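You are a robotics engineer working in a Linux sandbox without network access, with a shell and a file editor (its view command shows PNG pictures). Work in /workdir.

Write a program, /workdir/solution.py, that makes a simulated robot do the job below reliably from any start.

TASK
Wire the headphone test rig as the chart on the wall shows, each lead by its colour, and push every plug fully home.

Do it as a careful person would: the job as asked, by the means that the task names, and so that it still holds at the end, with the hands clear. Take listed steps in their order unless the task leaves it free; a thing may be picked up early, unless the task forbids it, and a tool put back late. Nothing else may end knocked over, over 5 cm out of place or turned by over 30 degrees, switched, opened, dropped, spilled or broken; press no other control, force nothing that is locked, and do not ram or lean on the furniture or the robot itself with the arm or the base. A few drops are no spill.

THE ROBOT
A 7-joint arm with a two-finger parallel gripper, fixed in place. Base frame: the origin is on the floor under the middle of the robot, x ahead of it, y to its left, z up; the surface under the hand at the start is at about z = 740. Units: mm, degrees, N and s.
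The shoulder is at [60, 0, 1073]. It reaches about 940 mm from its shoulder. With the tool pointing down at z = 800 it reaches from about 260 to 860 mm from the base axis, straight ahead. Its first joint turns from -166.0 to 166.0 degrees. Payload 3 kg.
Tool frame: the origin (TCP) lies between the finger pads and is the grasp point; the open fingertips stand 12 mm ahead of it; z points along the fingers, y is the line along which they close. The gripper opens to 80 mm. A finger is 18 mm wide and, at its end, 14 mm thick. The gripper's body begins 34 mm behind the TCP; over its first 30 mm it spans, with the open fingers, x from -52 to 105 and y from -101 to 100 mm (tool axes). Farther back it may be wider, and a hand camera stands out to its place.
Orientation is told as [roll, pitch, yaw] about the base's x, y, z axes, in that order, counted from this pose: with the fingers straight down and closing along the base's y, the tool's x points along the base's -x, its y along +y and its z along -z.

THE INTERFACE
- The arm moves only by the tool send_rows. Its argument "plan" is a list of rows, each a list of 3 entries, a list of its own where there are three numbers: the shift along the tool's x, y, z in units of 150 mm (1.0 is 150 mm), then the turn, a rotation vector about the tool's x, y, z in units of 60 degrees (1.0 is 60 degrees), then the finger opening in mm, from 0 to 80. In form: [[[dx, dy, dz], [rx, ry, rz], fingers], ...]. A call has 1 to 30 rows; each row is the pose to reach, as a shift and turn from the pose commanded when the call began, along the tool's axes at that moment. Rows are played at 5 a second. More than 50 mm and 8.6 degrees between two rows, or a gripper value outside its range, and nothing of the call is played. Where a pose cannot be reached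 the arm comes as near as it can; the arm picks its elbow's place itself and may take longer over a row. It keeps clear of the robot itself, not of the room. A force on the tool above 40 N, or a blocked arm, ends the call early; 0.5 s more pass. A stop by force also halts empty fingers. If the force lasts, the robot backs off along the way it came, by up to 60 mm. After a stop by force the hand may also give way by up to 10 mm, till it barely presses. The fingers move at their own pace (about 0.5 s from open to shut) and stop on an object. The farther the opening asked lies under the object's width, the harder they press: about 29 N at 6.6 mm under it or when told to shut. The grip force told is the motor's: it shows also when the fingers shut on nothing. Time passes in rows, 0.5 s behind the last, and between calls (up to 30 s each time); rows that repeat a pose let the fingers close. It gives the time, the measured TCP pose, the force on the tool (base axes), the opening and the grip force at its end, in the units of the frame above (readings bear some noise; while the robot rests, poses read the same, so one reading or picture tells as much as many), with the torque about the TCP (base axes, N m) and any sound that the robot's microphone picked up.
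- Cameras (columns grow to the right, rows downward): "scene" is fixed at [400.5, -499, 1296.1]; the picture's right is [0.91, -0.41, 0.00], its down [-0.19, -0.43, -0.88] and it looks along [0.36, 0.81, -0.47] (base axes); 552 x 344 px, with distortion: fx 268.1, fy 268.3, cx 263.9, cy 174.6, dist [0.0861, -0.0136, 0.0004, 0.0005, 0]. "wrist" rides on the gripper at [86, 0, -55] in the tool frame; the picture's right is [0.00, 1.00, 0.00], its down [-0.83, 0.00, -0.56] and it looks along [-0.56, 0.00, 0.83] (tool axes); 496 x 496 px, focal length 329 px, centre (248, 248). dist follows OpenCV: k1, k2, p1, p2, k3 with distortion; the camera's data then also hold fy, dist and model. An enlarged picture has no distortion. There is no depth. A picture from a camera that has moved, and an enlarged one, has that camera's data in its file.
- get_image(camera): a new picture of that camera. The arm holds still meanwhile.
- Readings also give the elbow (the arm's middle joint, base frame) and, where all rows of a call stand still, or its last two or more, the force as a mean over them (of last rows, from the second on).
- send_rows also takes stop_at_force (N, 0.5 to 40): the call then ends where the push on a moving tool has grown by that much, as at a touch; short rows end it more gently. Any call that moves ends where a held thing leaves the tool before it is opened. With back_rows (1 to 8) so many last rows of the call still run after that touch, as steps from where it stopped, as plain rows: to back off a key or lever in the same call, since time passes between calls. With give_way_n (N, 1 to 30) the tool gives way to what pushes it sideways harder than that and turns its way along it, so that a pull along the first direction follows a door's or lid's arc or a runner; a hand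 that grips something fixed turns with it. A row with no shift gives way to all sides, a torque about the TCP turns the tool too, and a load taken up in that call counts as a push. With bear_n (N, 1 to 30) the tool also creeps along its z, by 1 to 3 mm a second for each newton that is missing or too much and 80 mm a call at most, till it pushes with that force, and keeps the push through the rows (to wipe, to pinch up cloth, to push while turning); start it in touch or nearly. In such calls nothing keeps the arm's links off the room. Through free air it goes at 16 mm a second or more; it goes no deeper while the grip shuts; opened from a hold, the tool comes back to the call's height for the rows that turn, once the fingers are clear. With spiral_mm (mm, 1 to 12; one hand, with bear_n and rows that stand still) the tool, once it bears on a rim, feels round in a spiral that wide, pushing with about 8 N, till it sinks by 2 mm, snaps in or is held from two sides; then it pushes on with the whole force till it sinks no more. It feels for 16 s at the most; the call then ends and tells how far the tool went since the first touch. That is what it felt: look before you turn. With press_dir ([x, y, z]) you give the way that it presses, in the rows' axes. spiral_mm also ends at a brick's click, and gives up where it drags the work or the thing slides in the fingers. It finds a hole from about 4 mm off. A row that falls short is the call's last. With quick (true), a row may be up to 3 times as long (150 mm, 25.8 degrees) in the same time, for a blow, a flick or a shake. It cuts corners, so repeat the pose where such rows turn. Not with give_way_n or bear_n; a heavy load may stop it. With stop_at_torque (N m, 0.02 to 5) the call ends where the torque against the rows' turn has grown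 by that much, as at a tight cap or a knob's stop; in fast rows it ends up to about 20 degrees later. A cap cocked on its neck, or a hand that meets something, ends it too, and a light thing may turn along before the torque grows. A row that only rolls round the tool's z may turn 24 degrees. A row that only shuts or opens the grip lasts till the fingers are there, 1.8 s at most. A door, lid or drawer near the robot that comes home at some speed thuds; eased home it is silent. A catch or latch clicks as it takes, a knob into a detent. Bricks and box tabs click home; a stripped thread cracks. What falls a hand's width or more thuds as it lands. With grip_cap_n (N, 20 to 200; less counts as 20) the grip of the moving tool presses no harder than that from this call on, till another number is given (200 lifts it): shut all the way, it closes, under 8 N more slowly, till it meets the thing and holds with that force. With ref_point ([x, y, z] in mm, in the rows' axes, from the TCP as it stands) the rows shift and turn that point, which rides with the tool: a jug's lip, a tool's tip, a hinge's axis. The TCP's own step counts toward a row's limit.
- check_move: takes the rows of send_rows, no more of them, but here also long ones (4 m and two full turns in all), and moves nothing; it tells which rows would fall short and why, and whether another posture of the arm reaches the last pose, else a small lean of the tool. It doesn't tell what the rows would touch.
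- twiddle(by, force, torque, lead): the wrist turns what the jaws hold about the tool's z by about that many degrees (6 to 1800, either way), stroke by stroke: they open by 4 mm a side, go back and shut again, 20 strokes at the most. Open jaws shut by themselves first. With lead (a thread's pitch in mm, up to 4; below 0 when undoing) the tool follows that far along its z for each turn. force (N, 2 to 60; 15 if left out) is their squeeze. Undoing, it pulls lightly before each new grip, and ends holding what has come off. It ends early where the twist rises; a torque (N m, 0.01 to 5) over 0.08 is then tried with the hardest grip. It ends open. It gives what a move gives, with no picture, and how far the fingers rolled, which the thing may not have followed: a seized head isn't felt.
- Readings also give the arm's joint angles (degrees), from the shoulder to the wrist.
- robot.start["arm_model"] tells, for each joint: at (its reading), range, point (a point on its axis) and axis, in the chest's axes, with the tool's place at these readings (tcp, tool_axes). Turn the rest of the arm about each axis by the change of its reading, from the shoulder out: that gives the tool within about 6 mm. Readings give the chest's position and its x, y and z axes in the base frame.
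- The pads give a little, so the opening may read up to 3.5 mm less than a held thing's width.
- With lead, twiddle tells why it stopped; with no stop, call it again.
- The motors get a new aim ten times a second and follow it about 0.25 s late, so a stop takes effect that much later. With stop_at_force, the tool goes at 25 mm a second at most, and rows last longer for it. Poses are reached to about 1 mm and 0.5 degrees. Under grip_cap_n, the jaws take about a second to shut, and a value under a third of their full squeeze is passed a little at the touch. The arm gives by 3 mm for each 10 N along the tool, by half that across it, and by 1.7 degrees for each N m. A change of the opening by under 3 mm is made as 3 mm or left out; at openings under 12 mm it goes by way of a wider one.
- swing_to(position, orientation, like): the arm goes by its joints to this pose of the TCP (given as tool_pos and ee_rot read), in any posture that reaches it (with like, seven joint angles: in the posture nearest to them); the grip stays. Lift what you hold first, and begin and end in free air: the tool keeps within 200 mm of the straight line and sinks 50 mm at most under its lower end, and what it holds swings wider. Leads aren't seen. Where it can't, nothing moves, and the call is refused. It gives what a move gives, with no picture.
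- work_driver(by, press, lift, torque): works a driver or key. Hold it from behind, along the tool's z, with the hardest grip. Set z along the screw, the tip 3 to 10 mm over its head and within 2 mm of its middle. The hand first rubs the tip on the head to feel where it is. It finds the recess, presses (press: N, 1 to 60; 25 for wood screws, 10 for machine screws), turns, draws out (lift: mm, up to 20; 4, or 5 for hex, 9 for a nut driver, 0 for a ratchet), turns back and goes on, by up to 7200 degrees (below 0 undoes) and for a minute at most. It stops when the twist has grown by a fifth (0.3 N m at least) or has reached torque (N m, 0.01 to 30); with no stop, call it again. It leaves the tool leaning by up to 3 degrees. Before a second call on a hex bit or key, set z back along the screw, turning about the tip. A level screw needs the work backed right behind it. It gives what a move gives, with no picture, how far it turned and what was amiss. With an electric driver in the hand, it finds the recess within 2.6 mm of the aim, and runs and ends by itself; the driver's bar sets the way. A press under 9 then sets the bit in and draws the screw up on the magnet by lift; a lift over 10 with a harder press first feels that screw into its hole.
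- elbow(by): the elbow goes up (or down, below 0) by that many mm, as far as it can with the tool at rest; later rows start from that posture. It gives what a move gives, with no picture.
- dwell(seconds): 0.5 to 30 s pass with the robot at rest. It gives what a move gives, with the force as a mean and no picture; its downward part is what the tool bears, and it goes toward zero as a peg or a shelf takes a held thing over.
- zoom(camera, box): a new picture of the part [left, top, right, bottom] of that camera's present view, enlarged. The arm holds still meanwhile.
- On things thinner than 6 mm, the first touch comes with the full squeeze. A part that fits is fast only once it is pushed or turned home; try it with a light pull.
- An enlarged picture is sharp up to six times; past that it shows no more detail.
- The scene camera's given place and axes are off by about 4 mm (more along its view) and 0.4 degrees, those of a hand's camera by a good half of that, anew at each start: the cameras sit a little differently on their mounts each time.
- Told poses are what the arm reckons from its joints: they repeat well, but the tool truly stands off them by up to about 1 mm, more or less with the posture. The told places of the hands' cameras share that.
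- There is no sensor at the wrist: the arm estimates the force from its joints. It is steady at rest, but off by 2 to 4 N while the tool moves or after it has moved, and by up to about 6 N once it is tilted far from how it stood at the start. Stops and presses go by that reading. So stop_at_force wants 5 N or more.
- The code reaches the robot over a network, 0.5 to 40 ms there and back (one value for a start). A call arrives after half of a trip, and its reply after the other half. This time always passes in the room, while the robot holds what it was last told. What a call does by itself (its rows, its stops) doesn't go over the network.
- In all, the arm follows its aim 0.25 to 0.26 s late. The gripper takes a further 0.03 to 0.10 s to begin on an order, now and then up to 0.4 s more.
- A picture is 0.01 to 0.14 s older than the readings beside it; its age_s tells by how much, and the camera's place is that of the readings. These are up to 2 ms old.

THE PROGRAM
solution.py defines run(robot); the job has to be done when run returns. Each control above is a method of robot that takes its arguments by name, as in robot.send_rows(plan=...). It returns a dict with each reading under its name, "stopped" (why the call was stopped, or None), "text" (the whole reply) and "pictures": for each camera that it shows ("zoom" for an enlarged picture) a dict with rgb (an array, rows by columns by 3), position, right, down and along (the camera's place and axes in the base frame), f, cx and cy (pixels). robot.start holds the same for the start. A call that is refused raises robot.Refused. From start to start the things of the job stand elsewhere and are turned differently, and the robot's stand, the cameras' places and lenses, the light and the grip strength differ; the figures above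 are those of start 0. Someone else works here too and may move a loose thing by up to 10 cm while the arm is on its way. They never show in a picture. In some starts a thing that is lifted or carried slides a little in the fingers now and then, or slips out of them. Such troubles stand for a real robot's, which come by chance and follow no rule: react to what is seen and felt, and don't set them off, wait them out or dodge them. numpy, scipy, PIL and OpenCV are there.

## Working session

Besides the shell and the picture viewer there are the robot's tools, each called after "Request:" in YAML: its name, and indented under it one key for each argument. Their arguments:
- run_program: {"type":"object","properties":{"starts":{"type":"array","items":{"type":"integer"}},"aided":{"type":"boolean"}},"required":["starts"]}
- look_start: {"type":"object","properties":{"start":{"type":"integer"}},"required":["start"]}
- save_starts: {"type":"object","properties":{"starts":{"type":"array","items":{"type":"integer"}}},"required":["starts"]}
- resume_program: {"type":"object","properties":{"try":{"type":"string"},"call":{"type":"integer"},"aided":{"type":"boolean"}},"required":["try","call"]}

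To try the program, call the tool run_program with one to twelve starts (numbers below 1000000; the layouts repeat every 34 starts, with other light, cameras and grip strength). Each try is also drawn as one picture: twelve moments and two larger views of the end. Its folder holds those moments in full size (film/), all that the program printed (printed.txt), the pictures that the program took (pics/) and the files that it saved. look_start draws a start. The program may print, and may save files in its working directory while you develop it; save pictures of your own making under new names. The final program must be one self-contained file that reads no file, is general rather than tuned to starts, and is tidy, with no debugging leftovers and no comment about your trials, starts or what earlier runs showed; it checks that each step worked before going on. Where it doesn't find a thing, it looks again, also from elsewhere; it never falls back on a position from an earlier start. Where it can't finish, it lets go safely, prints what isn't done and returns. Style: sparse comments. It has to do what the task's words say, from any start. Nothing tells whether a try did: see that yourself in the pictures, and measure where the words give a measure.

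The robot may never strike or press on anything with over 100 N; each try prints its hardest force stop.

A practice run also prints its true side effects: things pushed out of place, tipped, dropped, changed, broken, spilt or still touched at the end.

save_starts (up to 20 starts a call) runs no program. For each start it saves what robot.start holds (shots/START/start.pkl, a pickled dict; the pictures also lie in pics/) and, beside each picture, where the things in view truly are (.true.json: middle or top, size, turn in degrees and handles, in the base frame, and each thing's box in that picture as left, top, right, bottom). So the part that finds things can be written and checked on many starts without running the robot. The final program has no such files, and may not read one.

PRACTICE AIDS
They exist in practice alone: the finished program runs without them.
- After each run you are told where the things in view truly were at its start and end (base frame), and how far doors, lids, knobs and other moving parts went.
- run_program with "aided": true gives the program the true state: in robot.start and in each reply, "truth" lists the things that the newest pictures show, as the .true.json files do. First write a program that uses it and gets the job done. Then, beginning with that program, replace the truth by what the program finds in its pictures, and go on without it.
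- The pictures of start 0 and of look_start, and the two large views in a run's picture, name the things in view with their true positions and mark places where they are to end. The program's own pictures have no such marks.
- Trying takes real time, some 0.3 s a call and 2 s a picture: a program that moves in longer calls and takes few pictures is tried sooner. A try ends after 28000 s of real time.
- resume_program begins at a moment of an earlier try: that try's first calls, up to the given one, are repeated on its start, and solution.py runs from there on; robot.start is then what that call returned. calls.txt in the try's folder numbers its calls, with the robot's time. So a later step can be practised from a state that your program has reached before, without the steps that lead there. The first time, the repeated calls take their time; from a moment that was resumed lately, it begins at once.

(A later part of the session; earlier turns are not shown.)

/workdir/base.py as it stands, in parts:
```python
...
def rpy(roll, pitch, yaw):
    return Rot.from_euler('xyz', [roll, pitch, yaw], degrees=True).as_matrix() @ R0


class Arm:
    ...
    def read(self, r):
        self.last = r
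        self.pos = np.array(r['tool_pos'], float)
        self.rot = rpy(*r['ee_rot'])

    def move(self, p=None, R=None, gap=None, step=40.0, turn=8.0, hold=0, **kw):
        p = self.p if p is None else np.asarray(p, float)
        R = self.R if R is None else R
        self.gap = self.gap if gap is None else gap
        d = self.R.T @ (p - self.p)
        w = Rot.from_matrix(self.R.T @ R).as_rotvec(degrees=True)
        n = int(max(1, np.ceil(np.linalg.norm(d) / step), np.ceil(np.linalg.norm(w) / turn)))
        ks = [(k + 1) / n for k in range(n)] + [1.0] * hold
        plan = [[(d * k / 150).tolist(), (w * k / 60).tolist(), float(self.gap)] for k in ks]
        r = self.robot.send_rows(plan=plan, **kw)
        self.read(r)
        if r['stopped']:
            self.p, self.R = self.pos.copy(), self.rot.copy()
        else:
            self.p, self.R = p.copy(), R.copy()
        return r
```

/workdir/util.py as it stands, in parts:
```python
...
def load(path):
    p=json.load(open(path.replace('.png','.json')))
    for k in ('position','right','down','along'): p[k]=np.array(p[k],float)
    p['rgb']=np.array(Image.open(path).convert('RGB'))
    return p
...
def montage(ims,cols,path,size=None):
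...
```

Request:
run_program:
  starts: [0]
  aided: true

```text
start 0: the program ran to its end; ended at 85 s after 94 calls; force stops 2, the hardest at 46 N; side effects: none; picture: runs/005_start0/film.png
truly, at the start (base frame, mm): white lead middle [292.0, 399.0, 743.0]; white plug middle [329.0, 494.0, 746.0], turned -37.0 degrees; white plug middle [371.0, 462.0, 746.0], turned -37.0 degrees; red lead middle [168.0, 492.0, 743.0]; red plug middle [227.0, 573.0, 746.0], turned -51.0 degrees; red plug middle [260.0, 533.0, 746.0], turned -51.0 degrees; blue lead middle [400.0, 210.0, 743.0]; blue plug middle [490.0, 274.0, 747.0], turned -67.0 degrees; blue plug middle [507.0, 225.0, 747.0], turned -71.0 degrees; yellow lead middle [397.0, 305.0, 743.0]; yellow plug middle [420.0, 412.0, 747.0], turned -26.0 degrees; yellow plug middle [467.0, 389.0, 747.0], turned -26.0 degrees; green lead middle [617.0, 98.0, 743.0]; green plug middle [703.0, 151.0, 746.0], turned -74.0 degrees; green plug middle [718.0, 101.0, 746.0], turned -74.0 degrees; orange lead middle [506.0, 125.0, 743.0]
truly, at the end (base frame, mm): white lead middle [274.0, 482.0, 743.0]; white plug middle [346.0, 571.0, 746.0], turned -53.0 degrees; white plug middle [381.0, 466.0, 746.0], turned -77.0 degrees; red lead middle [168.0, 492.0, 743.0]; red plug middle [227.0, 573.0, 746.0], turned -51.0 degrees; red plug middle [260.0, 533.0, 746.0], turned -51.0 degrees; blue lead middle [414.0, 326.0, 757.0]; blue plug middle [494.0, 445.0, 785.0], turned -45.0 degrees; blue plug middle [507.0, 221.0, 748.0], turned -119.0 degrees; yellow lead middle [407.0, 325.0, 743.0]; yellow plug middle [431.0, 434.0, 748.0], turned -28.0 degrees; yellow plug middle [475.0, 405.0,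 748.0], turned -23.0 degrees; green lead middle [617.0, 98.0, 743.0]; green plug middle [703.0, 151.0, 746.0], turned -74.0 degrees; green plug middle [718.0, 101.0, 746.0], turned -74.0 degrees; orange lead middle [506.0, 125.0, 743.0]
43.1 -29.9 789.5] [-0.2, 0.3, 44.3] F [-12.2  -3.7   5.1] 13.8 28.6 None ['mean force: [-6.1, -11.45, 5.07]', 'stops so far: 2, the hardest at 46 N']
in20.0 73.0 [645.  -30.3 789.6] [-0.2, 0.4, 44.3] F [-13.4  -4.8   5.2] 13.8 29.1 None ['mean force: [-6.05, -12.76, 5.16]', 'stops so far: 2, the hardest at 46 N']
in22.0 74.1 [645.8 -30.1 789.7] [-0.2, 0.6, 44.3] F [-16.4  -5.    5.7] 13.8 28.9 None ['mean force: [-8.31, -15.38, 5.7]', 'stops so far: 2, the hardest at 46 N']
in24.0 75.2 [646.6 -30.3 789.7] [-0.2, 0.7, 44.3] F [-21.8  -5.9   9. ] 13.8 29.5 None ['mean force: [-11.12, -19.34, 8.38]', 'stops so far: 2, the hardest at 46 N']
in26.0 76.3 [648.2 -30.2 789.5] [-0.2, 0.8, 44.4] F [-20.8  -5.6   7.4] 13.8 29.1 None ['mean force: [-11.82, -19.06, 7.48]', 'stops so far: 2, the hardest at 46 N']
in28.0 77.5 [650.3 -30.2 789.4] [-0.2, 0.9, 44.4] F [-20.5  -4.    7.4] 13.8 29.2 None ['mean force: [-11.71, -16.98, 7.29]', 'stops so far: 2, the hardest at 46 N']
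in30.0 78.6 [652.1 -30.2 788.9] [-0.2, 0.9, 44.4] F [-23.2  -4.5   7. ] 13.5 29.2 None ['mean force: [-13.44, -19.54, 7.19]', 'stops so far: 2, the hardest at 46 N']
in32.0 79.7 [653.8 -30.5 788.1] [-0.2, 0.9, 44.4] F [-23.9  -3.8   6.6] 13.5 29.0 None ['mean force: [-14.36, -19.89, 6.73]', 'stops so far: 2, the hardest at 46 N']
in34.0 80.9 [655.8 -30.6 788.4] [-0.2, 0.8, 44.4] F [-22.4  -3.5   5.9] 13.5 28.9 None ['mean force: [-13.73, -18.39, 5.86]', 'stops so far: 2, the hardest at 46 N']
in36.0 82.0 [660.2 -30.3 788.3] [-0.2, 0.7, 44.5] F [-14.5  -4.2   2.9] 13.5 28.5 None ['mean force: [-7.93, -13.62, 3.13]', 'stops so far: 2, the hardest at 46 N']
relax 82.8 [660.2 -30.3 788.3] [-0.1, 0.3, 44.5] F [-0.7 -1.1  0.2] 13.5 29.2 None ['stops so far: 2, the hardest at 46 N']
open 83.7 [660.1 -30.2 788.3] [0.1, -0.1, 44.5] F [-1.  -0.1  0. ] 22.4 0.1 None ['mean force: [-0.46, -0.89, -0.08]', 'stops so far: 2, the hardest at 46 N']
up 84.8 [630.3 -30.4 877.6] [0.0, -0.2, 44.5] F [ 0.  -1.3 -0.8] 22.4 0.1 None ['stops so far: 2, the hardest at 46 N']
    white plug [346.0, 571.0, 746.0] -53.0 90
    white plug [381.0, 466.0, 746.0] -77.0 90
    red plug [227.0, 573.0, 746.0] -51.0 90
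    red plug [260.0, 533.0, 746.0] -51.0 90
    blue plug [494.0, 445.0, 785.0] -45.0 91
    blue plug [507.0, 221.0, 748.0] -119.0 90
    yellow plug [431.0, 434.0, 748.0] -28.0 90
    yellow plug [475.0, 405.0, 748.0] -23.0 90
    green plug [703.0, 151.0, 746.0] -74.0 90
    green plug [718.0, 101.0, 746.0] -74.0 90
```

```bash
cd /workdir; sed -e "s/'mean force[^']*',\?//; s/'stops so far[^']*'//" runs/005_start0/printed.txt | grep -v '^    ' | head -70; python3 -c "
from util import *
import glob
fs=sorted(glob.glob('runs/005_start0/pics/*.png'))[2:]
fs=[f for f in fs if 'scene' not in f]
montage([load(f)['rgb'] for f in fs],6,'view/a.png',(330,330))
"
```

```text
over 1.9 [578.4 119.9 860.2] [0.2, -0.2, 53.3] F [-0.9 -0.6  0.6] 30.5 0.1 None []
over 3.1 [578.6 120.1 775.1] [0.1, 0.0, 53.0] F [-0.7 -0.9  0.3] 30.5 0.0 None []
down 4.9 [578.4 119.6 752.5] [0.1, 0.0, 53.0] F [-0.5 -1.3  1. ] 30.5 0.0 stopped in row 1: the force on the tool changed by as much as was asked; the commanded pose now lies on the row's line, as far along as the tool got ["stopped in row 1: the force on the tool changed by as much as was asked; the commanded pose now lies on the row's line, as far along as the tool got"]
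at 5.6 [578.  120.5 753.6] [0.1, -0.1, 53.0] F [ 0.1 -0.6  0.9] 30.5 0.1 None []
grip 6.6 [578.  120.5 753.5] [0.1, -0.1, 53.0] F [ 0.2 -0.6  1.1] 10.8 28.7 None []
lift 7.9 [577.6 120.5 799.6] [0.1, -0.1, 53.0] F [ 0.   0.  -0.7] 10.8 29.1 None []
pre 9.7 [624.5 167.9 789.6] [0.1, -0.1, 44.5] F [-0.2 -0.1 -0.2] 10.8 28.9 None []
in 10.4 [641.8 167.8 789.4] [0.2, -0.1, 44.5] F [ 0.1 -0.1  0.3] 10.8 28.6 None []
in0.0 11.6 [644.4 167.6 789.4] [0.1, -0.1, 44.5] F [-0.1  0.9  0. ] 10.8 29.2 None []
in2.0 12.7 [644.7 167.6 789.3] [0.1, 0.0, 44.5] F [-5.4  0.7  1.7] 10.8 28.9 None []
in4.0 13.9 [644.7 167.7 789. ] [0.0, 0.2, 44.5] F [-11.5  -0.    2.5] 10.8 29.4 None []
in6.0 15.0 [644.7 167.9 789. ] [0.0, 0.3, 44.5] F [-14.1  -0.8   3.3] 10.8 29.5 None []
in8.0 16.1 [645.4 168.  787.5] [0.0, 0.5, 44.5] F [-19.4  -1.1   2.8] 10.8 29.4 None []
in10.0 17.2 [646.1 167.9 786.5] [0.0, 0.6, 44.6] F [-20.8  -1.5   1.5] 10.8 28.9 None []
in12.0 18.4 [647.5 168.  785.6] [-0.1, 0.8, 44.5] F [-23.9  -2.7   0.8] 10.8 28.4 None []
in14.0 19.5 [648.3 167.9 784.8] [-0.1, 0.9, 44.5] F [-25.4  -3.8   0.4] 10.8 28.8 None []
in16.0 20.6 [649.8 167.9 783.4] [-0.5, 1.1, 44.7] F [-27.4  -2.7  -1.9] 10.8 29.5 None []
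in18.0 21.8 [651.4 167.9 782.6] [-0.5, 1.2, 44.7] F [-28.8  -3.2  -3.3] 10.8 28.6 None []
relax 22.5 [651.4 167.9 782.4] [-0.2, 0.0, 44.6] F [-0.1 -0.9 -0.8] 10.8 28.8 None []
open 23.4 [651.3 168.  782.4] [-0.2, 0.0, 44.6] F [ 0.1 -0.8 -1.1] 21.9 0.0 None []
up 24.7 [621.  168.8 872.3] [-0.2, -0.1, 44.6] F [ 0.3  0.1 -0.4] 21.9 0.0 None []
over 26.0 [644.  164.7 859.9] [-0.3, -0.1, 36.9] F [-0.1 -0.9  0.2] 29.7 0.1 None []
over 27.4 [644.8 164.1 777.2] [-0.3, -0.2, 36.9] F [-1.1 -1.4  1.8] 29.7 0.1 stopped in row 3: the force on the tool passed its limit at 40 N (the readings are from after the stop); the commanded pose is now the measured one [, 'stopped in row 3: the force on the tool passed its limit at 40 N (the readings are from after the stop); the commanded pose is now the measured one']
down 28.4 [645.  164.3 777.2] [-0.3, -0.1, 36.9] F [-1.5 -1.3  0.9] 29.7 0.0 stopped in row 1: the force on the tool changed by as much as was asked; the commanded pose now lies on the row's line, as far along as the tool got [, "stopped in row 1: the force on the tool changed by as much as was asked; the commanded pose now lies on the row's line, as far along as the tool got"]
at 29.3 [647.9 165.3 775.8] [0.4, -2.9, 36.6] F [-3.2 -0.4  3.6] 29.7 0.2 stopped in row 1: the force on the tool passed its limit at 46 N (the readings are from after the stop); the commanded pose is now the measured one [, 'stopped in row 1: the force on the tool passed its limit at 46 N (the readings are from after the stop); the commanded pose is now the measured one']
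grip 30.3 [648.  165.2 775.8] [0.1, -2.7, 36.5] F [-2.9 -0.1  3.5] 0.0 22.3 None [ ]
lift 31.2 [644.3 163.2 799.9] [0.2, -2.4, 36.6] F [-0.8 -0.9  0.2] 0.0 22.7 None []
pre 33.3 [625.6  54.7 788.9] [-0.1, 0.4, 44.6] F [-0.4 -1.3 -1. ] 0.0 22.3 None [ ]
in 34.1 [641.9  54.8 788.6] [-0.2, 0.5, 44.6] F [-1.2  0.2 -0.4] 0.0 22.6 None []
in0.0 35.3 [644.8  54.5 788.8] [-0.2, 0.4, 44.6] F [ 0.1 -0.2 -1. ] 0.0 22.7 None [ ]
in2.0 36.4 [647.5  54.5 788.9] [-0.2, 0.4, 44.6] F [-0.1 -0.6 -0.1] 0.0 22.7 None [ ]
in4.0 37.6 [649.2  55.4 789.1] [-0.2, 0.4, 44.6] F [-0.9  0.2 -0.5] 0.0 22.5 None [ ]
in6.0 38.7 [651.3  54.5 789.1] [-0.2, 0.4, 44.6] F [-0.2  0.2  0.2] 0.0 22.1 None [ ]
in8.0 39.8 [653.   55.3 789. ] [-0.2, 0.4, 44.6] F [-1.7 -0.2 -0.4] 0.0 22.1 None [ ]
in10.0 40.9 [654.9  54.9 788.8] [-0.2, 0.4, 44.6] F [-0.5 -0.4 -0.6] 0.0 22.8 None [ ]
in12.0 42.1 [657.1  54.5 788.8] [-0.2, 0.4, 44.6] F [-0.6  0.3 -0.2] 0.0 22.8 None [ ]
in14.0 43.2 [659.   55.2 788.8] [-0.2, 0.4, 44.6] F [ 0.3  0.6 -0.4] 0.0 22.5 None [ ]
in16.0 44.3 [661.3  54.8 788.7] [-0.2, 0.4, 44.6] F [-0.5  0.1 -0.7] 0.0 23.0 None [ ]
in18.0 45.5 [663.4  54.6 788.6] [-0.2, 0.4, 44.6] F [ 0.4 -0.4 -0.4] 0.0 22.7 None [ ]
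in20.0 46.6 [664.   54.7 788.9] [-0.1, 0.2, 44.7] F [-4.6 -2.4  0.6] 0.0 22.5 None [ ]
relax 47.3 [664.1  54.8 788.2] [-0.1, 0.3, 44.7] F [-1.1 -1.2 -0.3] 0.0 22.7 None []
open 48.3 [663.9  54.6 788.4] [-0.1, 0.7, 44.8] F [-1.3  0.6 -0.1] 22.1 0.5 None [ ]
up 49.4 [635.1  54.3 878.8] [-0.2, 0.6, 44.7] F [-0.   0.6  0.8] 21.9 0.0 None []
over 51.2 [ 531.9 -146.7  860.4] [-0.2, 0.5, 23.2] F [-1.  -0.4 -0.5] 30.0 0.1 None []
over 52.3 [ 531.4 -146.2  775.8] [-0.2, 0.6, 23.2] F [-0.7  1.3 -0.5] 30.0 0.2 None []
down 54.2 [ 531.4 -146.1  752.6] [-0.2, 0.6, 23.2] F [-0.6 -0.4  1.5] 30.0 0.0 stopped in row 1: the force on the tool changed by as much as was asked; the commanded pose now lies on the row's line, as far along as the tool got [, "stopped in row 1: the force on the tool changed by as much as was asked; the commanded pose now lies on the row's line, as far along as the tool got"]
at 54.9 [ 531.1 -145.3  753.8] [0.2, 0.2, 22.7] F [-1.1  0.8  1.7] 30.0 0.1 None []
grip 55.9 [ 531.1 -145.1  753.8] [-0.2, -0.1, 22.7] F [-1.   0.1  0.5] 13.8 28.4 None [ ]
lift 57.2 [ 531.  -144.8  800. ] [-0.2, -0.1, 22.7] F [-0.1  0.4 -0.8] 13.8 29.2 None []
pre 59.7 [609.  -28.9 789.2] [-0.1, 0.0, 44.5] F [-0.4 -1.1  0. ] 13.8 28.7 None [ ]
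in 60.5 [626.  -28.6 789.1] [-0.1, 0.0, 44.4] F [-1.5 -0.4  0. ] 13.8 29.2 None []
in0.0 61.7 [628.7 -28.7 789. ] [-0.1, 0.0, 44.4] F [-0.4 -0.6 -0.2] 13.8 30.1 None [ ]
in2.0 62.8 [631.2 -28.9 789. ] [-0.1, 0.0, 44.5] F [-0.4  0.1 -0.2] 13.8 29.1 None [ ]
in4.0 64.0 [632.2 -28.9 789.4] [-0.2, 0.0, 44.3] F [-3.7 -0.8  1.7] 13.8 29.4 None [ ]
in6.0 65.1 [635.5 -30.  790. ] [-0.2, -0.2, 44.2] F [-1.6 -2.3  2.2] 13.8 29.2 None [ ]
in8.0 66.2 [636.8 -29.6 790. ] [-0.2, -0.2, 44.1] F [-2.  -3.   3.3] 13.8 29.2 None [ ]
in10.0 67.3 [638.9 -29.9 789.7] [-0.2, -0.2, 44.2] F [-0.8 -2.6  2.9] 13.8 29.1 None [ ]
in12.0 68.5 [640.3 -29.9 789.4] [-0.2, 0.0, 44.2] F [-3.2 -3.8  2. ] 13.8 28.8 None [ ]
in14.0 69.6 [641.  -29.9 789.5] [-0.2, 0.1, 44.2] F [-7.5 -3.7  3.4] 13.8 28.9 None [ ]
in16.0 70.7 [641.8 -29.8 789.6] [-0.2, 0.2, 44.2] F [-9.7 -4.   3.7] 13.8 29.3 None [ ]
in18.0 71.8 [643.1 -29.9 789.5] [-0.2, 0.3, 44.3] F [-12.2  -3.7   5.1] 13.8 28.6 None [ ]
in20.0 73.0 [645.  -30.3 789.6] [-0.2, 0.4, 44.3] F [-13.4  -4.8   5.2] 13.8 29.1 None [ ]
in22.0 74.1 [645.8 -30.1 789.7] [-0.2, 0.6, 44.3] F [-16.4  -5.    5.7] 13.8 28.9 None [ ]
in24.0 75.2 [646.6 -30.3 789.7] [-0.2, 0.7, 44.3] F [-21.8  -5.9   9. ] 13.8 29.5 None [ ]
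in26.0 76.3 [648.2 -30.2 789.5] [-0.2, 0.8, 44.4] F [-20.8  -5.6   7.4] 13.8 29.1 None [ ]
in28.0 77.5 [650.3 -30.2 789.4] [-0.2, 0.9, 44.4] F [-20.5  -4.    7.4] 13.8 29.2 None [ ]
in30.0 78.6 [652.1 -30.2 788.9] [-0.2, 0.9, 44.4] F [-23.2  -4.5   7. ] 13.5 29.2 None [ ]
in32.0 79.7 [653.8 -30.5 788.1] [-0.2, 0.9, 44.4] F [-23.9  -3.8   6.6] 13.5 29.0 None [ ]
in34.0 80.9 [655.8 -30.6 788.4] [-0.2, 0.8, 44.4] F [-22.4  -3.5   5.9] 13.5 28.9 None [ ]
in36.0 82.0 [660.2 -30.3 788.3] [-0.2, 0.7, 44.5] F [-14.5  -4.2   2.9] 13.5 28.5 None [ ]
```

View /workdir/view/a.png

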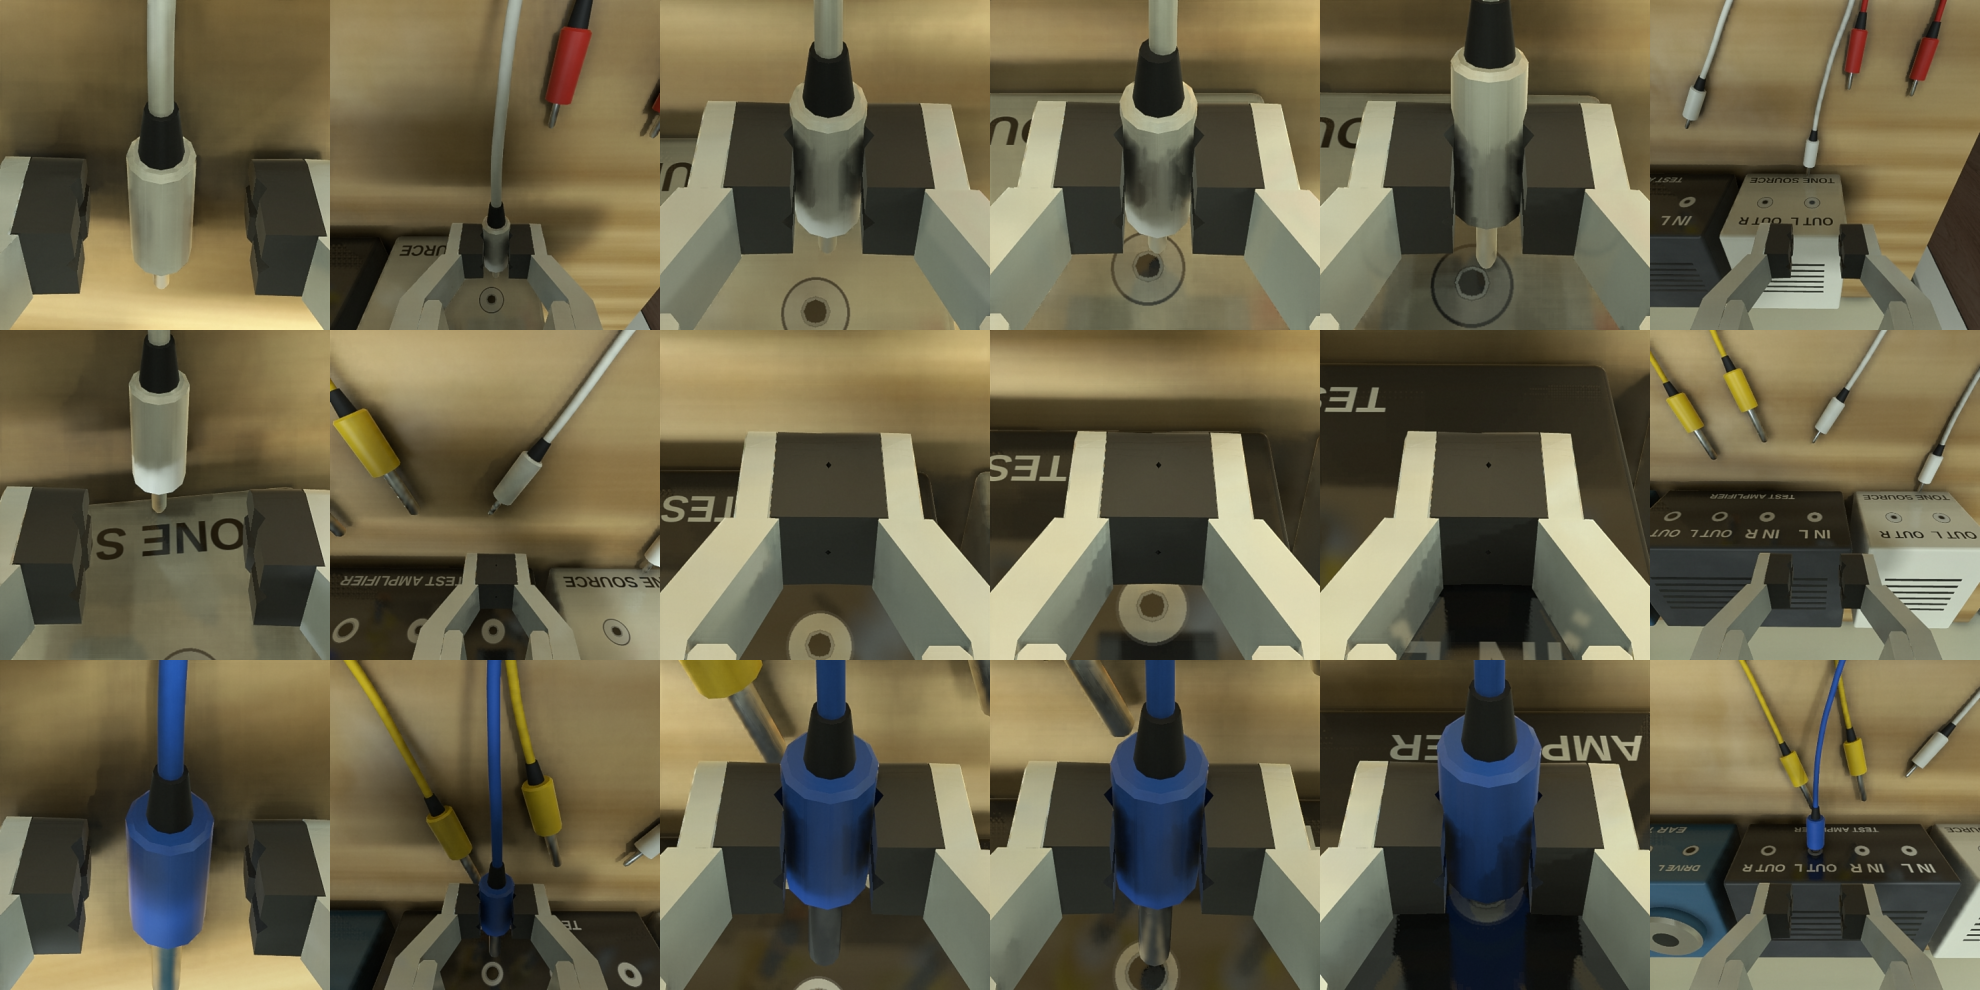

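```bash
cd /workdir && cat > exp_head.py <<'EOF'

Y = 44.63
n = np.array([np.cos(np.radians(Y)), np.sin(np.radians(Y)), 0]); l = np.array([-n[1], n[0], 0]); z = np.array([0, 0, 1.0])
SS = np.array([167.0, 125.0, 55.1, 13.2, -28.8, -70.9, -140.5, -182.7, -224.7, -266.5, -332.8, -374.8]) - 1.4
def P(f, s, h): return n * f + l * s + z * h
def show(tag, r):
    F = np.array(r.get('mean force', r['force'])); p = np.array(r['tool_pos'])
    extra = [x[:230] for x in r['text'].split('\n') if x.split(':')[0] not in ('t', 'tool_pos', 'ee_rot', 'force', 'ft_torque', 'finger_gap', 'grip_force', 'joint angles', 'elbow', 'chest position', 'chest axes', 'mean force', 'stops so far') and not x.startswith('joints allow')]
    print(tag, r['t'], np.round([p @ n, p @ l, p[2]], 1), r['ee_rot'], 'F', np.round([F @ n, F @ l, F[2]], 1), r['finger_gap'], *extra)
EOF
cat base.py exp_head.py > solution.py; cat >> solution.py <<'EOF'

def run(robot):
    a = Arm(robot)
    def top(k):
        a.move(P(640, SS[k], 860), rpy(0, 0, Y))
        a.move(P(673.5 + 86 - 1, SS[k], 860), hold=1)
        robot.zoom(camera='wrist', box=[198, 0, 298, 100])
        a.move(P(630, SS[k], 860))
    def do(c, yaw, big, k, mode):
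        d = np.array([np.cos(np.radians(yaw)), np.sin(np.radians(yaw)), 0])
        g = np.array([c[0], c[1], 0]) - d * (13 if big else 6)
        a.move(g + z * 860, rpy(0, 0, yaw), gap=30)
        a.move(g + z * 765)
        a.move(g + z * 753.5, rpy(0, 0, yaw))
        show('grip', a.move(gap=0))
        a.move(g + z * 800, step=15)
        pin, front = (28, 19) if big else (14, 18)
        body = 30 if big else 28
        f0 = 673.5 - front - pin
        H = 790.7
        show('pre', a.move(P(f0 - 20, SS[k], H), rpy(0, 0, Y), step=20, hold=2))
        robot.zoom(camera='wrist', box=[158, 290, 338, 470])
        show('in', a.move(P(f0 - 3, SS[k], H)))
        robot.zoom(camera='wrist', box=[158, 290, 338, 470])
        if mode == 0:
            for f in list(np.arange(0, pin + 8, 2.0)):
                r = a.move(P(f0 + f, SS[k], H), rpy(0, 0, Y)); show(f'in{f}', r)
                if r['stopped'] or np.linalg.norm(r['force']) > 22: break
        else:
            r = a.move(P(f0 + 4, SS[k], H), rpy(0, 0, Y), step=2); show('in', r)
            r = a.move(hold=20, bear_n=20, press_dir=[-1, 0, 0], **({'spiral_mm': 3} if mode == 2 else {'give_way_n': 2})); show('bear', r)
            a.p = a.pos + n * 3
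        robot.zoom(camera='wrist', box=[158, 290, 338, 470])
        show('relax', a.move(a.pos))
        show('open', a.move(gap=22))
        a.p, a.R = a.pos, a.rot
        top(k)
        f1 = 673.5 - body - 9
        a.move(P(f1 - 6, SS[k], H), rpy(0, 0, Y))
        show('boot', a.move(gap=0))
        robot.zoom(camera='wrist', box=[158, 290, 338, 470])
        for f in list(np.arange(-4, 9, 1.5)):
            r = a.move(P(f1 + f, SS[k], H), rpy(0, 0, Y)); show(f'push{f}', r)
            if r['stopped'] or np.linalg.norm(r['force']) > 29: break
        show('back', a.move(P(f1 - 2, SS[k], H), gap=22))
        top(k)
        r2 = robot.get_image(camera='scene')
        print([(t['name'][:2], round(np.array(t['centre']) @ n, 1), t['centre'][2], t['yaw'], t['tilt']) for t in r2['truth'] if 'plug' in t['name'] and t['centre'][2] > 760])
        return r2['truth']
    T = do([329, 494], 53, False, 0, 0)
    t = [t for t in T if t['name'] == 'white plug' and t['centre'][2] < 760][-1]
    T = do(t['centre'], t['yaw'] + 90, False, 2, 1)
    T = do([420, 412], 64, True, 5, 0)
    t = [t for t in T if t['name'] == 'yellow plug' and t['centre'][2] < 760][-1]
    T = do(t['centre'], t['yaw'] + 90, True, 7, 2)
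EOF
```

```text
(no output)
```

Request:
run_program:
  starts: [0]
  aided: true

```text
start 0: the program ran to its end; ended at 147 s after 165 calls; force stops 2, the hardest at 50 N; side effects: none; picture: runs/006_start0/film.png
truly, at the start (base frame, mm): white lead middle [292.0, 399.0, 743.0]; white plug middle [329.0, 494.0, 746.0], turned -37.0 degrees; white plug middle [371.0, 462.0, 746.0], turned -37.0 degrees; red lead middle [168.0, 492.0, 743.0]; red plug middle [227.0, 573.0, 746.0], turned -51.0 degrees; red plug middle [260.0, 533.0, 746.0], turned -51.0 degrees; blue lead middle [400.0, 210.0, 743.0]; blue plug middle [490.0, 274.0, 747.0], turned -67.0 degrees; blue plug middle [507.0, 225.0, 747.0], turned -71.0 degrees; yellow lead middle [397.0, 305.0, 743.0]; yellow plug middle [420.0, 412.0, 747.0], turned -26.0 degrees; yellow plug middle [467.0, 389.0, 747.0], turned -26.0 degrees; green lead middle [617.0, 98.0, 743.0]; green plug middle [703.0, 151.0, 746.0], turned -74.0 degrees; green plug middle [718.0, 101.0, 746.0], turned -74.0 degrees; orange lead middle [506.0, 125.0, 743.0]
truly, at the end (base frame, mm): white lead middle [327.0, 474.0, 766.0]; white plug middle [351.0, 579.0, 785.0], turned -45.0 degrees; white plug middle [434.0, 503.0, 785.0], turned -44.0 degrees; red lead middle [168.0, 492.0, 743.0]; red plug middle [227.0, 573.0, 746.0], turned -51.0 degrees; red plug middle [260.0, 533.0, 746.0], turned -51.0 degrees; blue lead middle [400.0, 210.0, 743.0]; blue plug middle [490.0, 274.0, 747.0], turned -67.0 degrees; blue plug middle [507.0, 225.0, 747.0], turned -71.0 degrees; yellow lead middle [468.0, 330.0, 758.0]; yellow plug middle [529.0, 420.0, 785.0], turned -44.0 degrees; yellow plug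 middle [489.0, 420.0, 748.0], turned 3.0 degrees; green lead middle [617.0, 98.0, 743.0]; green plug middle [703.0, 151.0, 746.0], turned -74.0 degrees; green plug middle [718.0, 101.0, 746.0], turned -74.0 degrees; orange lead middle [506.0, 125.0, 743.0]
8 794. ] [0.2, -0.3, 45.0] F [-0.8  0.5 -0.1] 22.4
boot 95.7 [632.1 -72.7 793.4] [0.0, -0.8, 44.6] F [-0.8 -0.  -0. ] 4.6
push-4.0 96.5 [632.3 -72.8 792.9] [0.0, -0.5, 44.5] F [-7.2  0.1  0.7] 4.6
push-2.5 97.2 [632.4 -72.8 792.4] [0.0, -0.3, 44.5] F [-9.  -0.3  0.2] 4.6
push-1.0 98.0 [633.  -72.9 792.4] [0.0, -0.2, 44.6] F [-11.7   0.6   0.6] 4.6
push0.5 98.7 [633.  -72.9 792.4] [0.0, -0.1, 44.5] F [-16.3   0.4   2.1] 4.6
push2.0 99.4 [633.1 -72.9 792.3] [0.0, 0.1, 44.5] F [-23.3   0.9   4.3] 4.6
push3.5 100.1 [633.1 -72.9 792.2] [0.0, 0.2, 44.5] F [-26.1   0.5   5.3] 4.6
push5.0 100.9 [633.7 -72.9 792. ] [0.0, 0.3, 44.6] F [-28.3   1.2   6. ] 4.9
push6.5 101.6 [634.8 -72.8 791.8] [0.0, 0.3, 44.5] F [-28.2   0.6   6.8] 5.1
back 102.8 [636.1 -72.6 793.5] [-0.1, -0.8, 44.5] F [ 1.  -0.8 -1.1] 22.1
[('wh', np.float64(656.6), 785.0, -45.0, 91), ('wh', np.float64(662.2), 785.0, -44.0, 90), ('ye', np.float64(671.5), 785.0, -45.0, 91)]
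grip 111.5 [640.2 -55.2 800.8] [-1.2, -0.8, 92.4] F [-0.4 -0.4  2.2] 0.0
pre 114.6 [ 607.  -184.7  788.6] [0.2, 0.4, 44.5] F [-1.1 -0.4  0.5] 0.0
in 115.4 [ 624.2 -185.1  788.6] [0.2, 0.5, 44.5] F [-0.4 -0.3  0.2] 0.0
in 116.7 [ 631.  -185.1  788.6] [0.1, 0.4, 44.6] F [0.1 0.2 0.2] 0.0
bear 128.7 [ 665.8 -192.3  792.4] [0.0, 0.0, 44.8] F [-6.1  0.5  1.9] 0.0 the tool went since the first touch: [5.3, -5.2, 3.2]
relax 129.4 [ 664.5 -191.6  791.9] [-0.1, 0.3, 44.6] F [0.1 0.6 0.3] 0.0
open 130.3 [ 664.4 -191.8  791.8] [-0.1, 0.3, 44.6] F [-0.2  0.2  0.1] 21.9
boot 135.8 [ 628.2 -184.2  790.3] [-0.1, 0.0, 44.6] F [-0.3  0.4  0.1] 0.0
push-4.0 136.6 [ 630.5 -184.4  790.6] [-0.1, 0.1, 44.6] F [-0.8 -0.1  0.8] 0.0
push-2.5 137.3 [ 632.4 -184.4  790.7] [-0.1, 0.1, 44.6] F [-0.7 -0.1 -0.1] 0.0
push-1.0 138.0 [ 633.6 -185.   790.4] [-0.1, 0.1, 44.6] F [-0.8 -0.3  1. ] 0.0
push0.5 138.8 [ 634.9 -184.4  790.8] [-0.1, 0.1, 44.6] F [-1.1  0.2  0.3] 0.0
push2.0 139.5 [ 636.7 -184.2  790.8] [-0.1, 0.0, 44.6] F [-1.   0.7  0.5] 0.0
push3.5 140.2 [ 638.  -184.6  790.6] [-0.1, 0.1, 44.6] F [-0.9  0.2  0.5] 0.0
push5.0 140.9 [ 639.4 -184.1  791.1] [-0.1, 0.0, 44.6] F [-1.4 -0.   0.1] 0.0
push6.5 141.7 [ 640.9 -184.7  790.7] [-0.1, 0.1, 44.6] F [-0.8 -0.5  0.1] 0.0
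push8.0 142.4 [ 642.5 -184.1  791. ] [-0.1, 0.1, 44.6] F [-0.5 -0.2  0.5] 0.0
back 143.6 [ 632.6 -184.9  790.8] [-0.1, 0.1, 44.6] F [-0.1  0.2  0. ] 21.9
[('wh', np.float64(656.6), 785.0, -45.0, 91), ('wh', np.float64(662.2), 785.0, -44.0, 90), ('ye', np.float64(671.5), 785.0, -44.0, 91)]
```

```bash
cd /workdir; head -72 runs/006_start0/printed.txt | cut -c1-150; python3 -c "
from util import *
import glob
fs=sorted(glob.glob('runs/006_start0/pics/*.png'))[2:]
fs=[f for f in fs if 'scene' not in f]
montage([load(f)['rgb'] for f in fs[:18]],6,'view/a.png',(330,330))
"
```

```text
grip 4.7 [575.2 119.3 753.3] [0.1, -0.2, 53.0] F [ 0.  -0.2  1.4] 10.8
pre 7.8 [621.6 165.7 790.9] [0.1, 0.0, 44.9] F [0.  0.8 0.4] 10.8
in 8.5 [638.4 166.1 791.1] [0.1, 0.0, 44.4] F [-0.1 -1.1  0. ] 10.8
in0.0 9.3 [641.5 165.7 791.2] [0.1, 0.0, 44.5] F [-0.4 -0.5  0. ] 10.8
in2.0 10.0 [643.  165.6 791.3] [0.1, 0.0, 44.5] F [-3.5 -0.9  1. ] 10.8
in4.0 10.8 [643.1 165.7 791.4] [0.0, 0.1, 44.5] F [-7.5 -1.5  2.2] 10.8
in6.0 11.5 [643.3 165.8 791.5] [-0.1, 0.2, 44.4] F [-13.3  -3.1   4. ] 10.8
in8.0 12.2 [647.4 165.8 790.4] [0.0, 0.2, 44.4] F [-6.  -0.8  0.5] 10.8
in10.0 13.0 [649.6 165.6 790.5] [0.0, 0.2, 44.5] F [-5.9 -0.1  0.9] 10.8
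in12.0 13.7 [649.8 165.7 790.5] [0.0, 0.4, 44.5] F [-13.   -1.1   2.7] 10.8
in14.0 14.4 [650.2 165.7 790.6] [0.0, 0.4, 44.5] F [-15.7  -2.1   3.8] 10.8
in16.0 15.1 [650.9 165.7 790.6] [-0.1, 0.7, 44.5] F [-21.   -2.6   5.7] 10.8
in18.0 15.9 [651.7 165.9 789.9] [-0.1, 0.8, 44.5] F [-24.   -3.5   6.1] 10.8
relax 16.6 [651.6 165.9 789.7] [0.1, 0.3, 44.4] F [-0.8 -0.4  1.1] 10.8
open 17.6 [651.5 165.9 789.7] [0.3, -0.2, 44.4] F [-0.4 -0.   0.8] 21.9
boot 23.2 [630.6 165.6 790.9] [-0.4, 0.1, 44.8] F [-0.5 -1.4 -0.8] 6.2
push-4.0 24.0 [630.6 165.8 790.7] [-0.4, 0.3, 44.9] F [-6.7 -1.7  1. ] 6.2
push-2.5 24.7 [630.7 165.8 790.2] [-0.4, 0.4, 45.0] F [-8.9 -0.9 -0.1] 6.2
push-1.0 25.5 [630.8 166.  790. ] [-0.5, 0.7, 45.0] F [-15.   -2.5   1.8] 6.2
push0.5 26.2 [630.7 166.4 789.7] [-0.5, 0.8, 45.0] F [-18.2  -2.2   3.2] 6.2
push2.0 26.9 [630.9 166.5 789.4] [-0.5, 0.9, 45.0] F [-21.1  -3.    4.2] 6.2
push3.5 27.6 [631.2 166.6 789.3] [-0.6, 1.2, 45.0] F [-26.1  -3.6   3.7] 6.2
push5.0 28.4 [631.4 166.4 789.1] [-0.6, 1.2, 45.1] F [-30.3  -3.5   4.9] 6.2
back 29.1 [635.1 165.9 791.7] [-0.2, 0.3, 44.6] F [-0.4 -0.1 -0.5] 22.1
[('wh', np.float64(656.6), 785.0, -45.0, 91)]
grip 37.4 [594.6  66.3 754.8] [-0.3, -0.2, 11.4] F [ 0.  -1.5 -0.1] 10.5
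pre 40.8 [621.9  54.1 791.7] [-0.3, 0.3, 45.0] F [-0.1 -0.2 -0. ] 10.5
in 41.5 [639.8  53.8 792.1] [-0.3, 0.3, 45.0] F [-0.7  0.3 -0.3] 10.5
in 42.9 [643.4  53.8 792.2] [-0.3, 0.5, 44.9] F [-10.   -0.6   2.3] 10.5
bear 47.6 [658.1  53.3 793.8] [0.2, 2.1, 45.5] F [-15.5  -1.    1.2] 10.5 heard: snap
relax 48.4 [658.1  53.3 793.7] [0.3, 1.9, 45.5] F [-10.   -0.6  -3.8] 10.5
open 49.7 [658.1  53.3 793.8] [0.3, 2.0, 45.5] F [-0.7 -1.2  0. ] 21.6
boot 55.4 [634.8  53.3 793.9] [0.1, -1.0, 44.8] F [-0.1  0.1  1.6] 5.4
push-4.0 56.1 [634.8  53.2 793.7] [0.0, -0.8, 44.8] F [-6.8  0.4  3.3] 5.4
push-2.5 56.8 [634.8  53.  793.4] [0.0, -0.7, 44.8] F [-11.7   1.2   4.1] 5.4
push-1.0 57.6 [634.9  53.1 793.4] [0.0, -0.5, 44.8] F [-13.6   0.8   3.6] 5.4
push0.5 58.3 [635.1  53.  792.9] [0.0, -0.3, 44.8] F [-19.9   0.9   4.9] 5.4
push2.0 59.0 [635.1  53.1 792.5] [0.0, -0.2, 44.8] F [-22.7   0.5   5.1] 5.4
push3.5 59.7 [635.3  53.2 792. ] [0.0, 0.1, 44.8] F [-27.2   0.5   5.2] 5.4
push5.0 60.5 [636.2  53.5 791.6] [0.0, 0.2, 44.8] F [-27.3  -0.6   4.7] 5.7
push6.5 61.2 [637.8  53.5 791.4] [0.0, 0.1, 44.9] F [-26.7   0.6   4.6] 6.2
push8.0 61.9 [637.8  53.4 791.5] [0.0, 0.3, 44.9] F [-30.    0.8   4.2] 6.2
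back 63.1 [639.2  52.8 794.1] [0.0, -1.1, 44.8] F [ 0.2 -1.6  0.9] 22.1
[('wh', np.float64(656.6), 785.0, -45.0, 91), ('wh', np.float64(662.2), 785.0, -44.0, 90)]
grip 70.9 [581.4  -7.1 755.9] [-0.1, -0.9, 64.1] F [-1.4 -0.4  0.8] 13.5
pre 73.9 [610.9 -73.6 793.5] [0.2, -1.0, 44.8] F [-0.1 -0.4 -0.9] 13.5
in 74.7 [628.8 -73.4 793.4] [0.2, -0.9, 44.8] F [-1.2 -0.5 -0.2] 13.5
in0.0 75.5 [631.5 -73.4 793.4] [0.2, -1.0, 44.8] F [-1.4  0.3 -0.5] 13.5
in2.0 76.2 [632.9 -73.4 793.4] [0.2, -1.0, 44.8] F [-0.8 -0.1 -0.4] 13.5
in4.0 76.9 [635.6 -73.5 793.7] [0.2, -1.0, 44.8] F [-0.2  0.1 -0.2] 13.5
in6.0 77.7 [637.2 -73.2 793.4] [0.2, -0.9, 45.0] F [-1.1  1.7  0.7] 13.5
in8.0 78.4 [639.2 -72.9 793.2] [0.2, -1.0, 44.9] F [-1.1  0.9  1.5] 13.5
in10.0 79.1 [641.2 -72.9 793.5] [0.2, -0.8, 44.9] F [-1.2  0.8 -1. ] 13.5
in12.0 79.8 [643.2 -72.8 793.5] [0.2, -0.9, 44.9] F [-2.3  0.7  0.4] 13.5
in14.0 80.6 [644.7 -72.8 793.3] [0.2, -0.9, 44.9] F [-4.6  1.3  0.9] 13.5
in16.0 81.3 [645.3 -72.8 793.5] [0.2, -0.8, 44.9] F [-6.3  1.7  0.5] 13.5
in18.0 82.0 [648.1 -72.7 793.6] [0.2, -0.8, 45.0] F [-3.8  1.7 -2.1] 13.5
in20.0 82.8 [650.9 -73.  793.4] [0.2, -0.7, 44.9] F [-3.3  0.6 -1.7] 13.5
in22.0 83.5 [651.6 -73.  793.3] [0.2, -0.8, 44.9] F [-6.5  0.7  0.6] 13.5
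in24.0 84.2 [652.3 -72.9 793.4] [0.2, -0.6, 45.0] F [-9.8  1.9  0.4] 13.5
in26.0 84.9 [653.  -72.9 793.4] [0.2, -0.6, 45.0] F [-12.7   1.9   1. ] 13.5
in28.0 85.7 [653.4 -73.  793.5] [0.3, -0.5, 45.1] F [-15.9   2.9   2.9] 13.5
in30.0 86.4 [657.9 -72.8 793.7] [0.2, -0.6, 45.0] F [-9.5  1.5 -0.4] 13.5
in32.0 87.1 [660.2 -72.5 793.5] [0.2, -0.6, 45.0] F [-9.8  2.3 -0.5] 13.5
in34.0 87.8 [661.8 -72.6 793.5] [0.2, -0.6, 45.0] F [-9.8  1.8 -0.1] 13.5
relax 88.6 [662.8 -72.7 793.9] [0.2, -0.3, 45.0] F [-9.7  2.1 -3. ] 13.5 heard: snap
open 90.0 [662.9 -72.8 794. ] [0.2, -0.3, 45.0] F [-0.8  0.5 -0.1] 22.4
boot 95.7 [632.1 -72.7 793.4] [0.0, -0.8, 44.6] F [-0.8 -0.  -0. ] 4.6
push-4.0 96.5 [632.3 -72.8 792.9] [0.0, -0.5, 44.5] F [-7.2  0.1  0.7] 4.6
push-2.5 97.2 [632.4 -72.8 792.4] [0.0, -0.3, 44.5] F [-9.  -0.3  0.2] 4.6
push-1.0 98.0 [633.  -72.9 792.4] [0.0, -0.2, 44.6] F [-11.7   0.6   0.6] 4.6
push0.5 98.7 [633.  -72.9 792.4] [0.0, -0.1, 44.5] F [-16.3   0.4   2.1] 4.6
```

View /workdir/view/a.png

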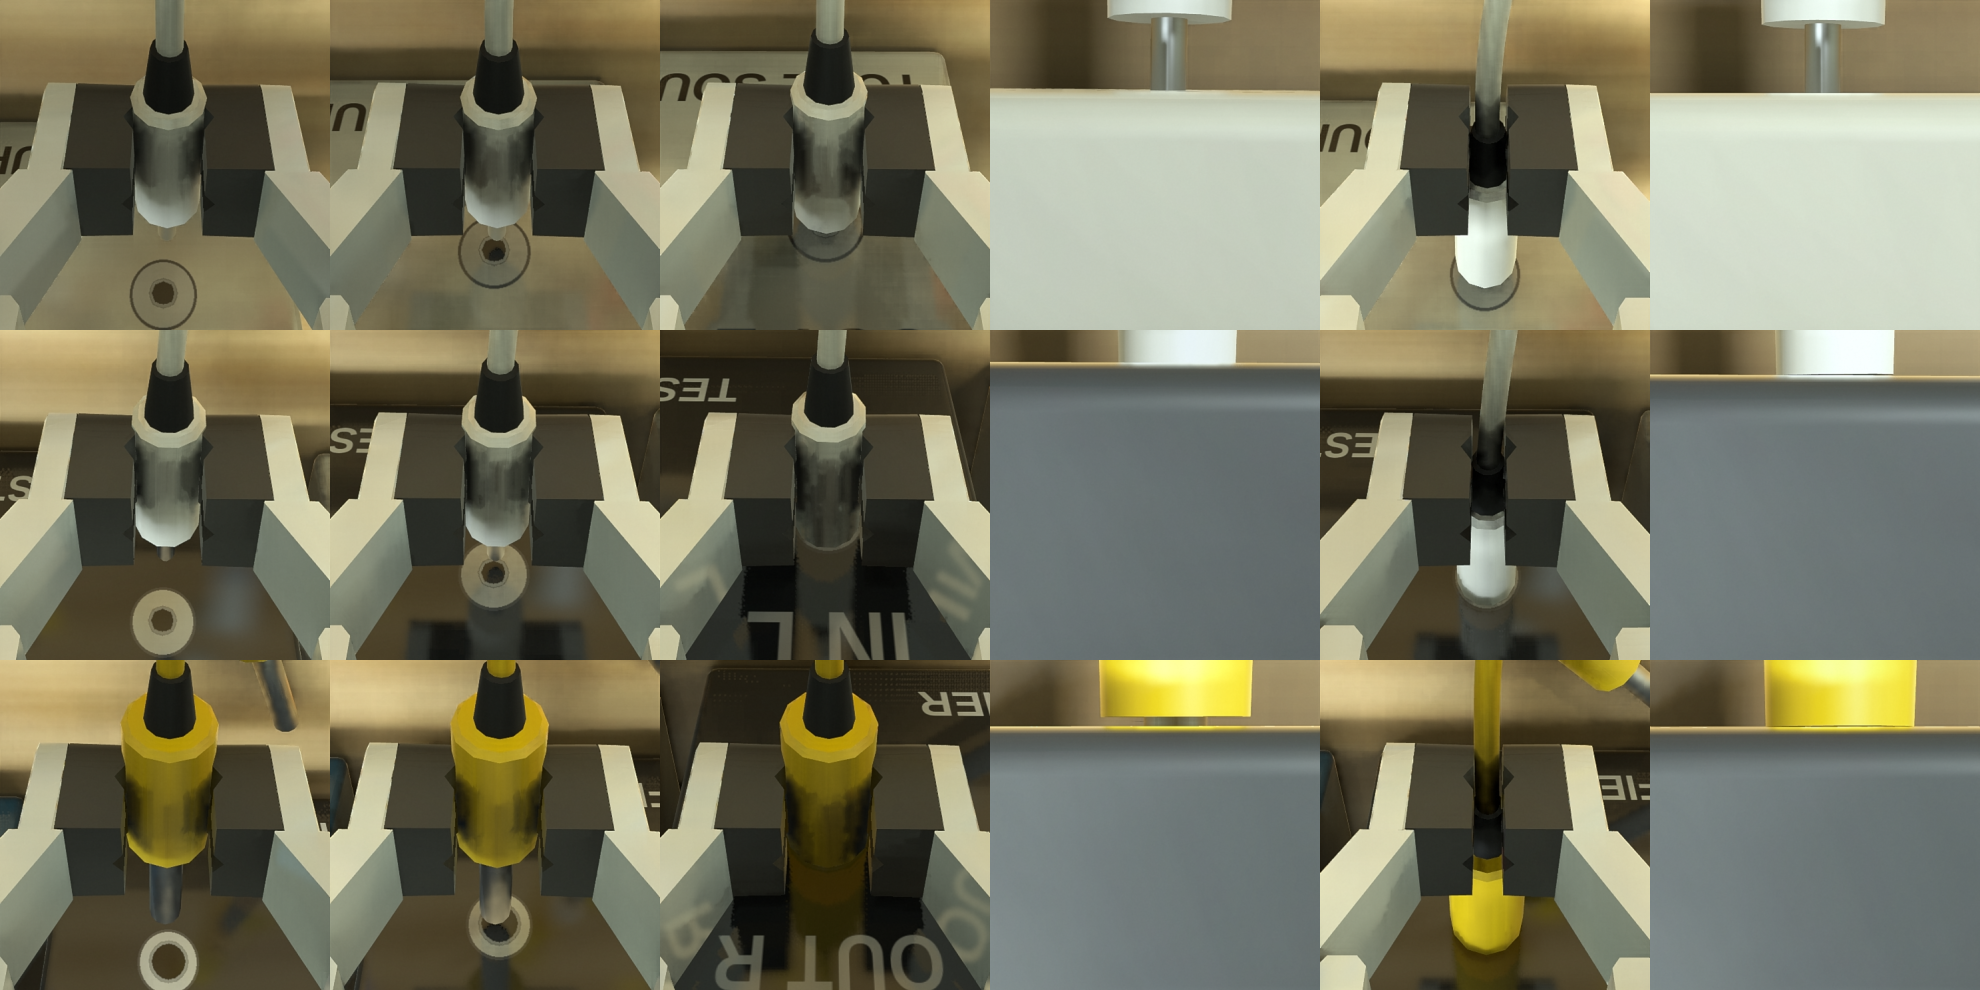

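```bash
cd /workdir && python3 - <<'EOF'
s=open('base.py').read()
s=s.replace("""        else:
            self.p, self.R = p.copy(), R.copy()
""","""        else:
            self.p, self.R = p.copy(), R.copy()
            if sync:
                e = self.pos - p
                w = Rot.from_matrix(self.rot @ R.T).as_rotvec()
                g = 1.0 if np.linalg.norm(e) > 1.3 or np.linalg.norm(w) > 0.01 else 0.3
                self.p, self.R = p + g * e, Rot.from_rotvec(g * w).as_matrix() @ R
""").replace("hold=0, **kw","hold=0, sync=True, **kw")
open('base.py','w').write(s)
EOF
cat base.py exp_head.py > solution.py; cat >> solution.py <<'EOF'

def run(robot):
    a = Arm(robot)
    def grab(c, yaw, big):
        d = np.array([np.cos(np.radians(yaw)), np.sin(np.radians(yaw)), 0])
        g = np.array([c[0], c[1], 0]) - d * (12 if big else 5)
        a.move(g + z * 860, rpy(0, 0, yaw), gap=30)
        a.move(g + z * 765, rpy(0, 0, yaw))
        a.move(g + z * 753.3, rpy(0, 0, yaw))
        show('grip', a.move(gap=0, sync=False))
        a.move(g + z * 800, step=15)
    def trial(k, big, dy, dz, mode):
        pin, front = (28, 18) if big else (14, 17)
        f0 = 674 - front - pin
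        H = 791.5 + dz; s = SS[k] + dy; R = rpy(0, 0, Y)
        print('--', mode, dy, dz)
        a.move(P(f0 - 12, s, H), R, step=20)
        a.move(P(f0 - 4, s, H), R)
        e = P(f0 - 4, s, H) - a.pos
        show('  touch', a.move(a.p + e + n * 5.5, step=2, sync=False))
        if mode == 'spiral':
            r = a.move(hold=5, bear_n=20, press_dir=[-1, 0, 0], spiral_mm=3, sync=False)
        elif mode == 'give':
            r = a.move(hold=14, bear_n=20, press_dir=[-1, 0, 0], give_way_n=1, ref_point=[-front - pin, 0, 5.5], sync=False)
        elif mode == 'bear':
            r = a.move(hold=14, bear_n=20, press_dir=[-1, 0, 0], sync=False)
        elif mode == 'plain':
            r = a.move(a.p + n * (pin + 3.5), step=3, sync=False)
        show('  ' + mode, r)
        show('  zero', a.move(a.p + n * 0.3, sync=False))
        show('  out', a.move(a.p - n * (pin + 14), step=4))
    grab([329, 494], 53, False)
    for mode, dy, dz in [('plain', 0, 0), ('spiral', 0, 0), ('give', 0, 0), ('bear', 0, 0), ('plain', 0, 1), ('plain', 0, -1), ('plain', 1, 0), ('plain', -1, 0), ('give', 0, -1), ('give', 1, 0), ('spiral', 0, -1), ('spiral', 2, 1), ('spiral', -1, -2.5)]:
        trial(0, False, dy, dz, mode)
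        robot.zoom(camera='wrist', box=[158, 290, 338, 470])
EOF
```

```text
(no output)
```

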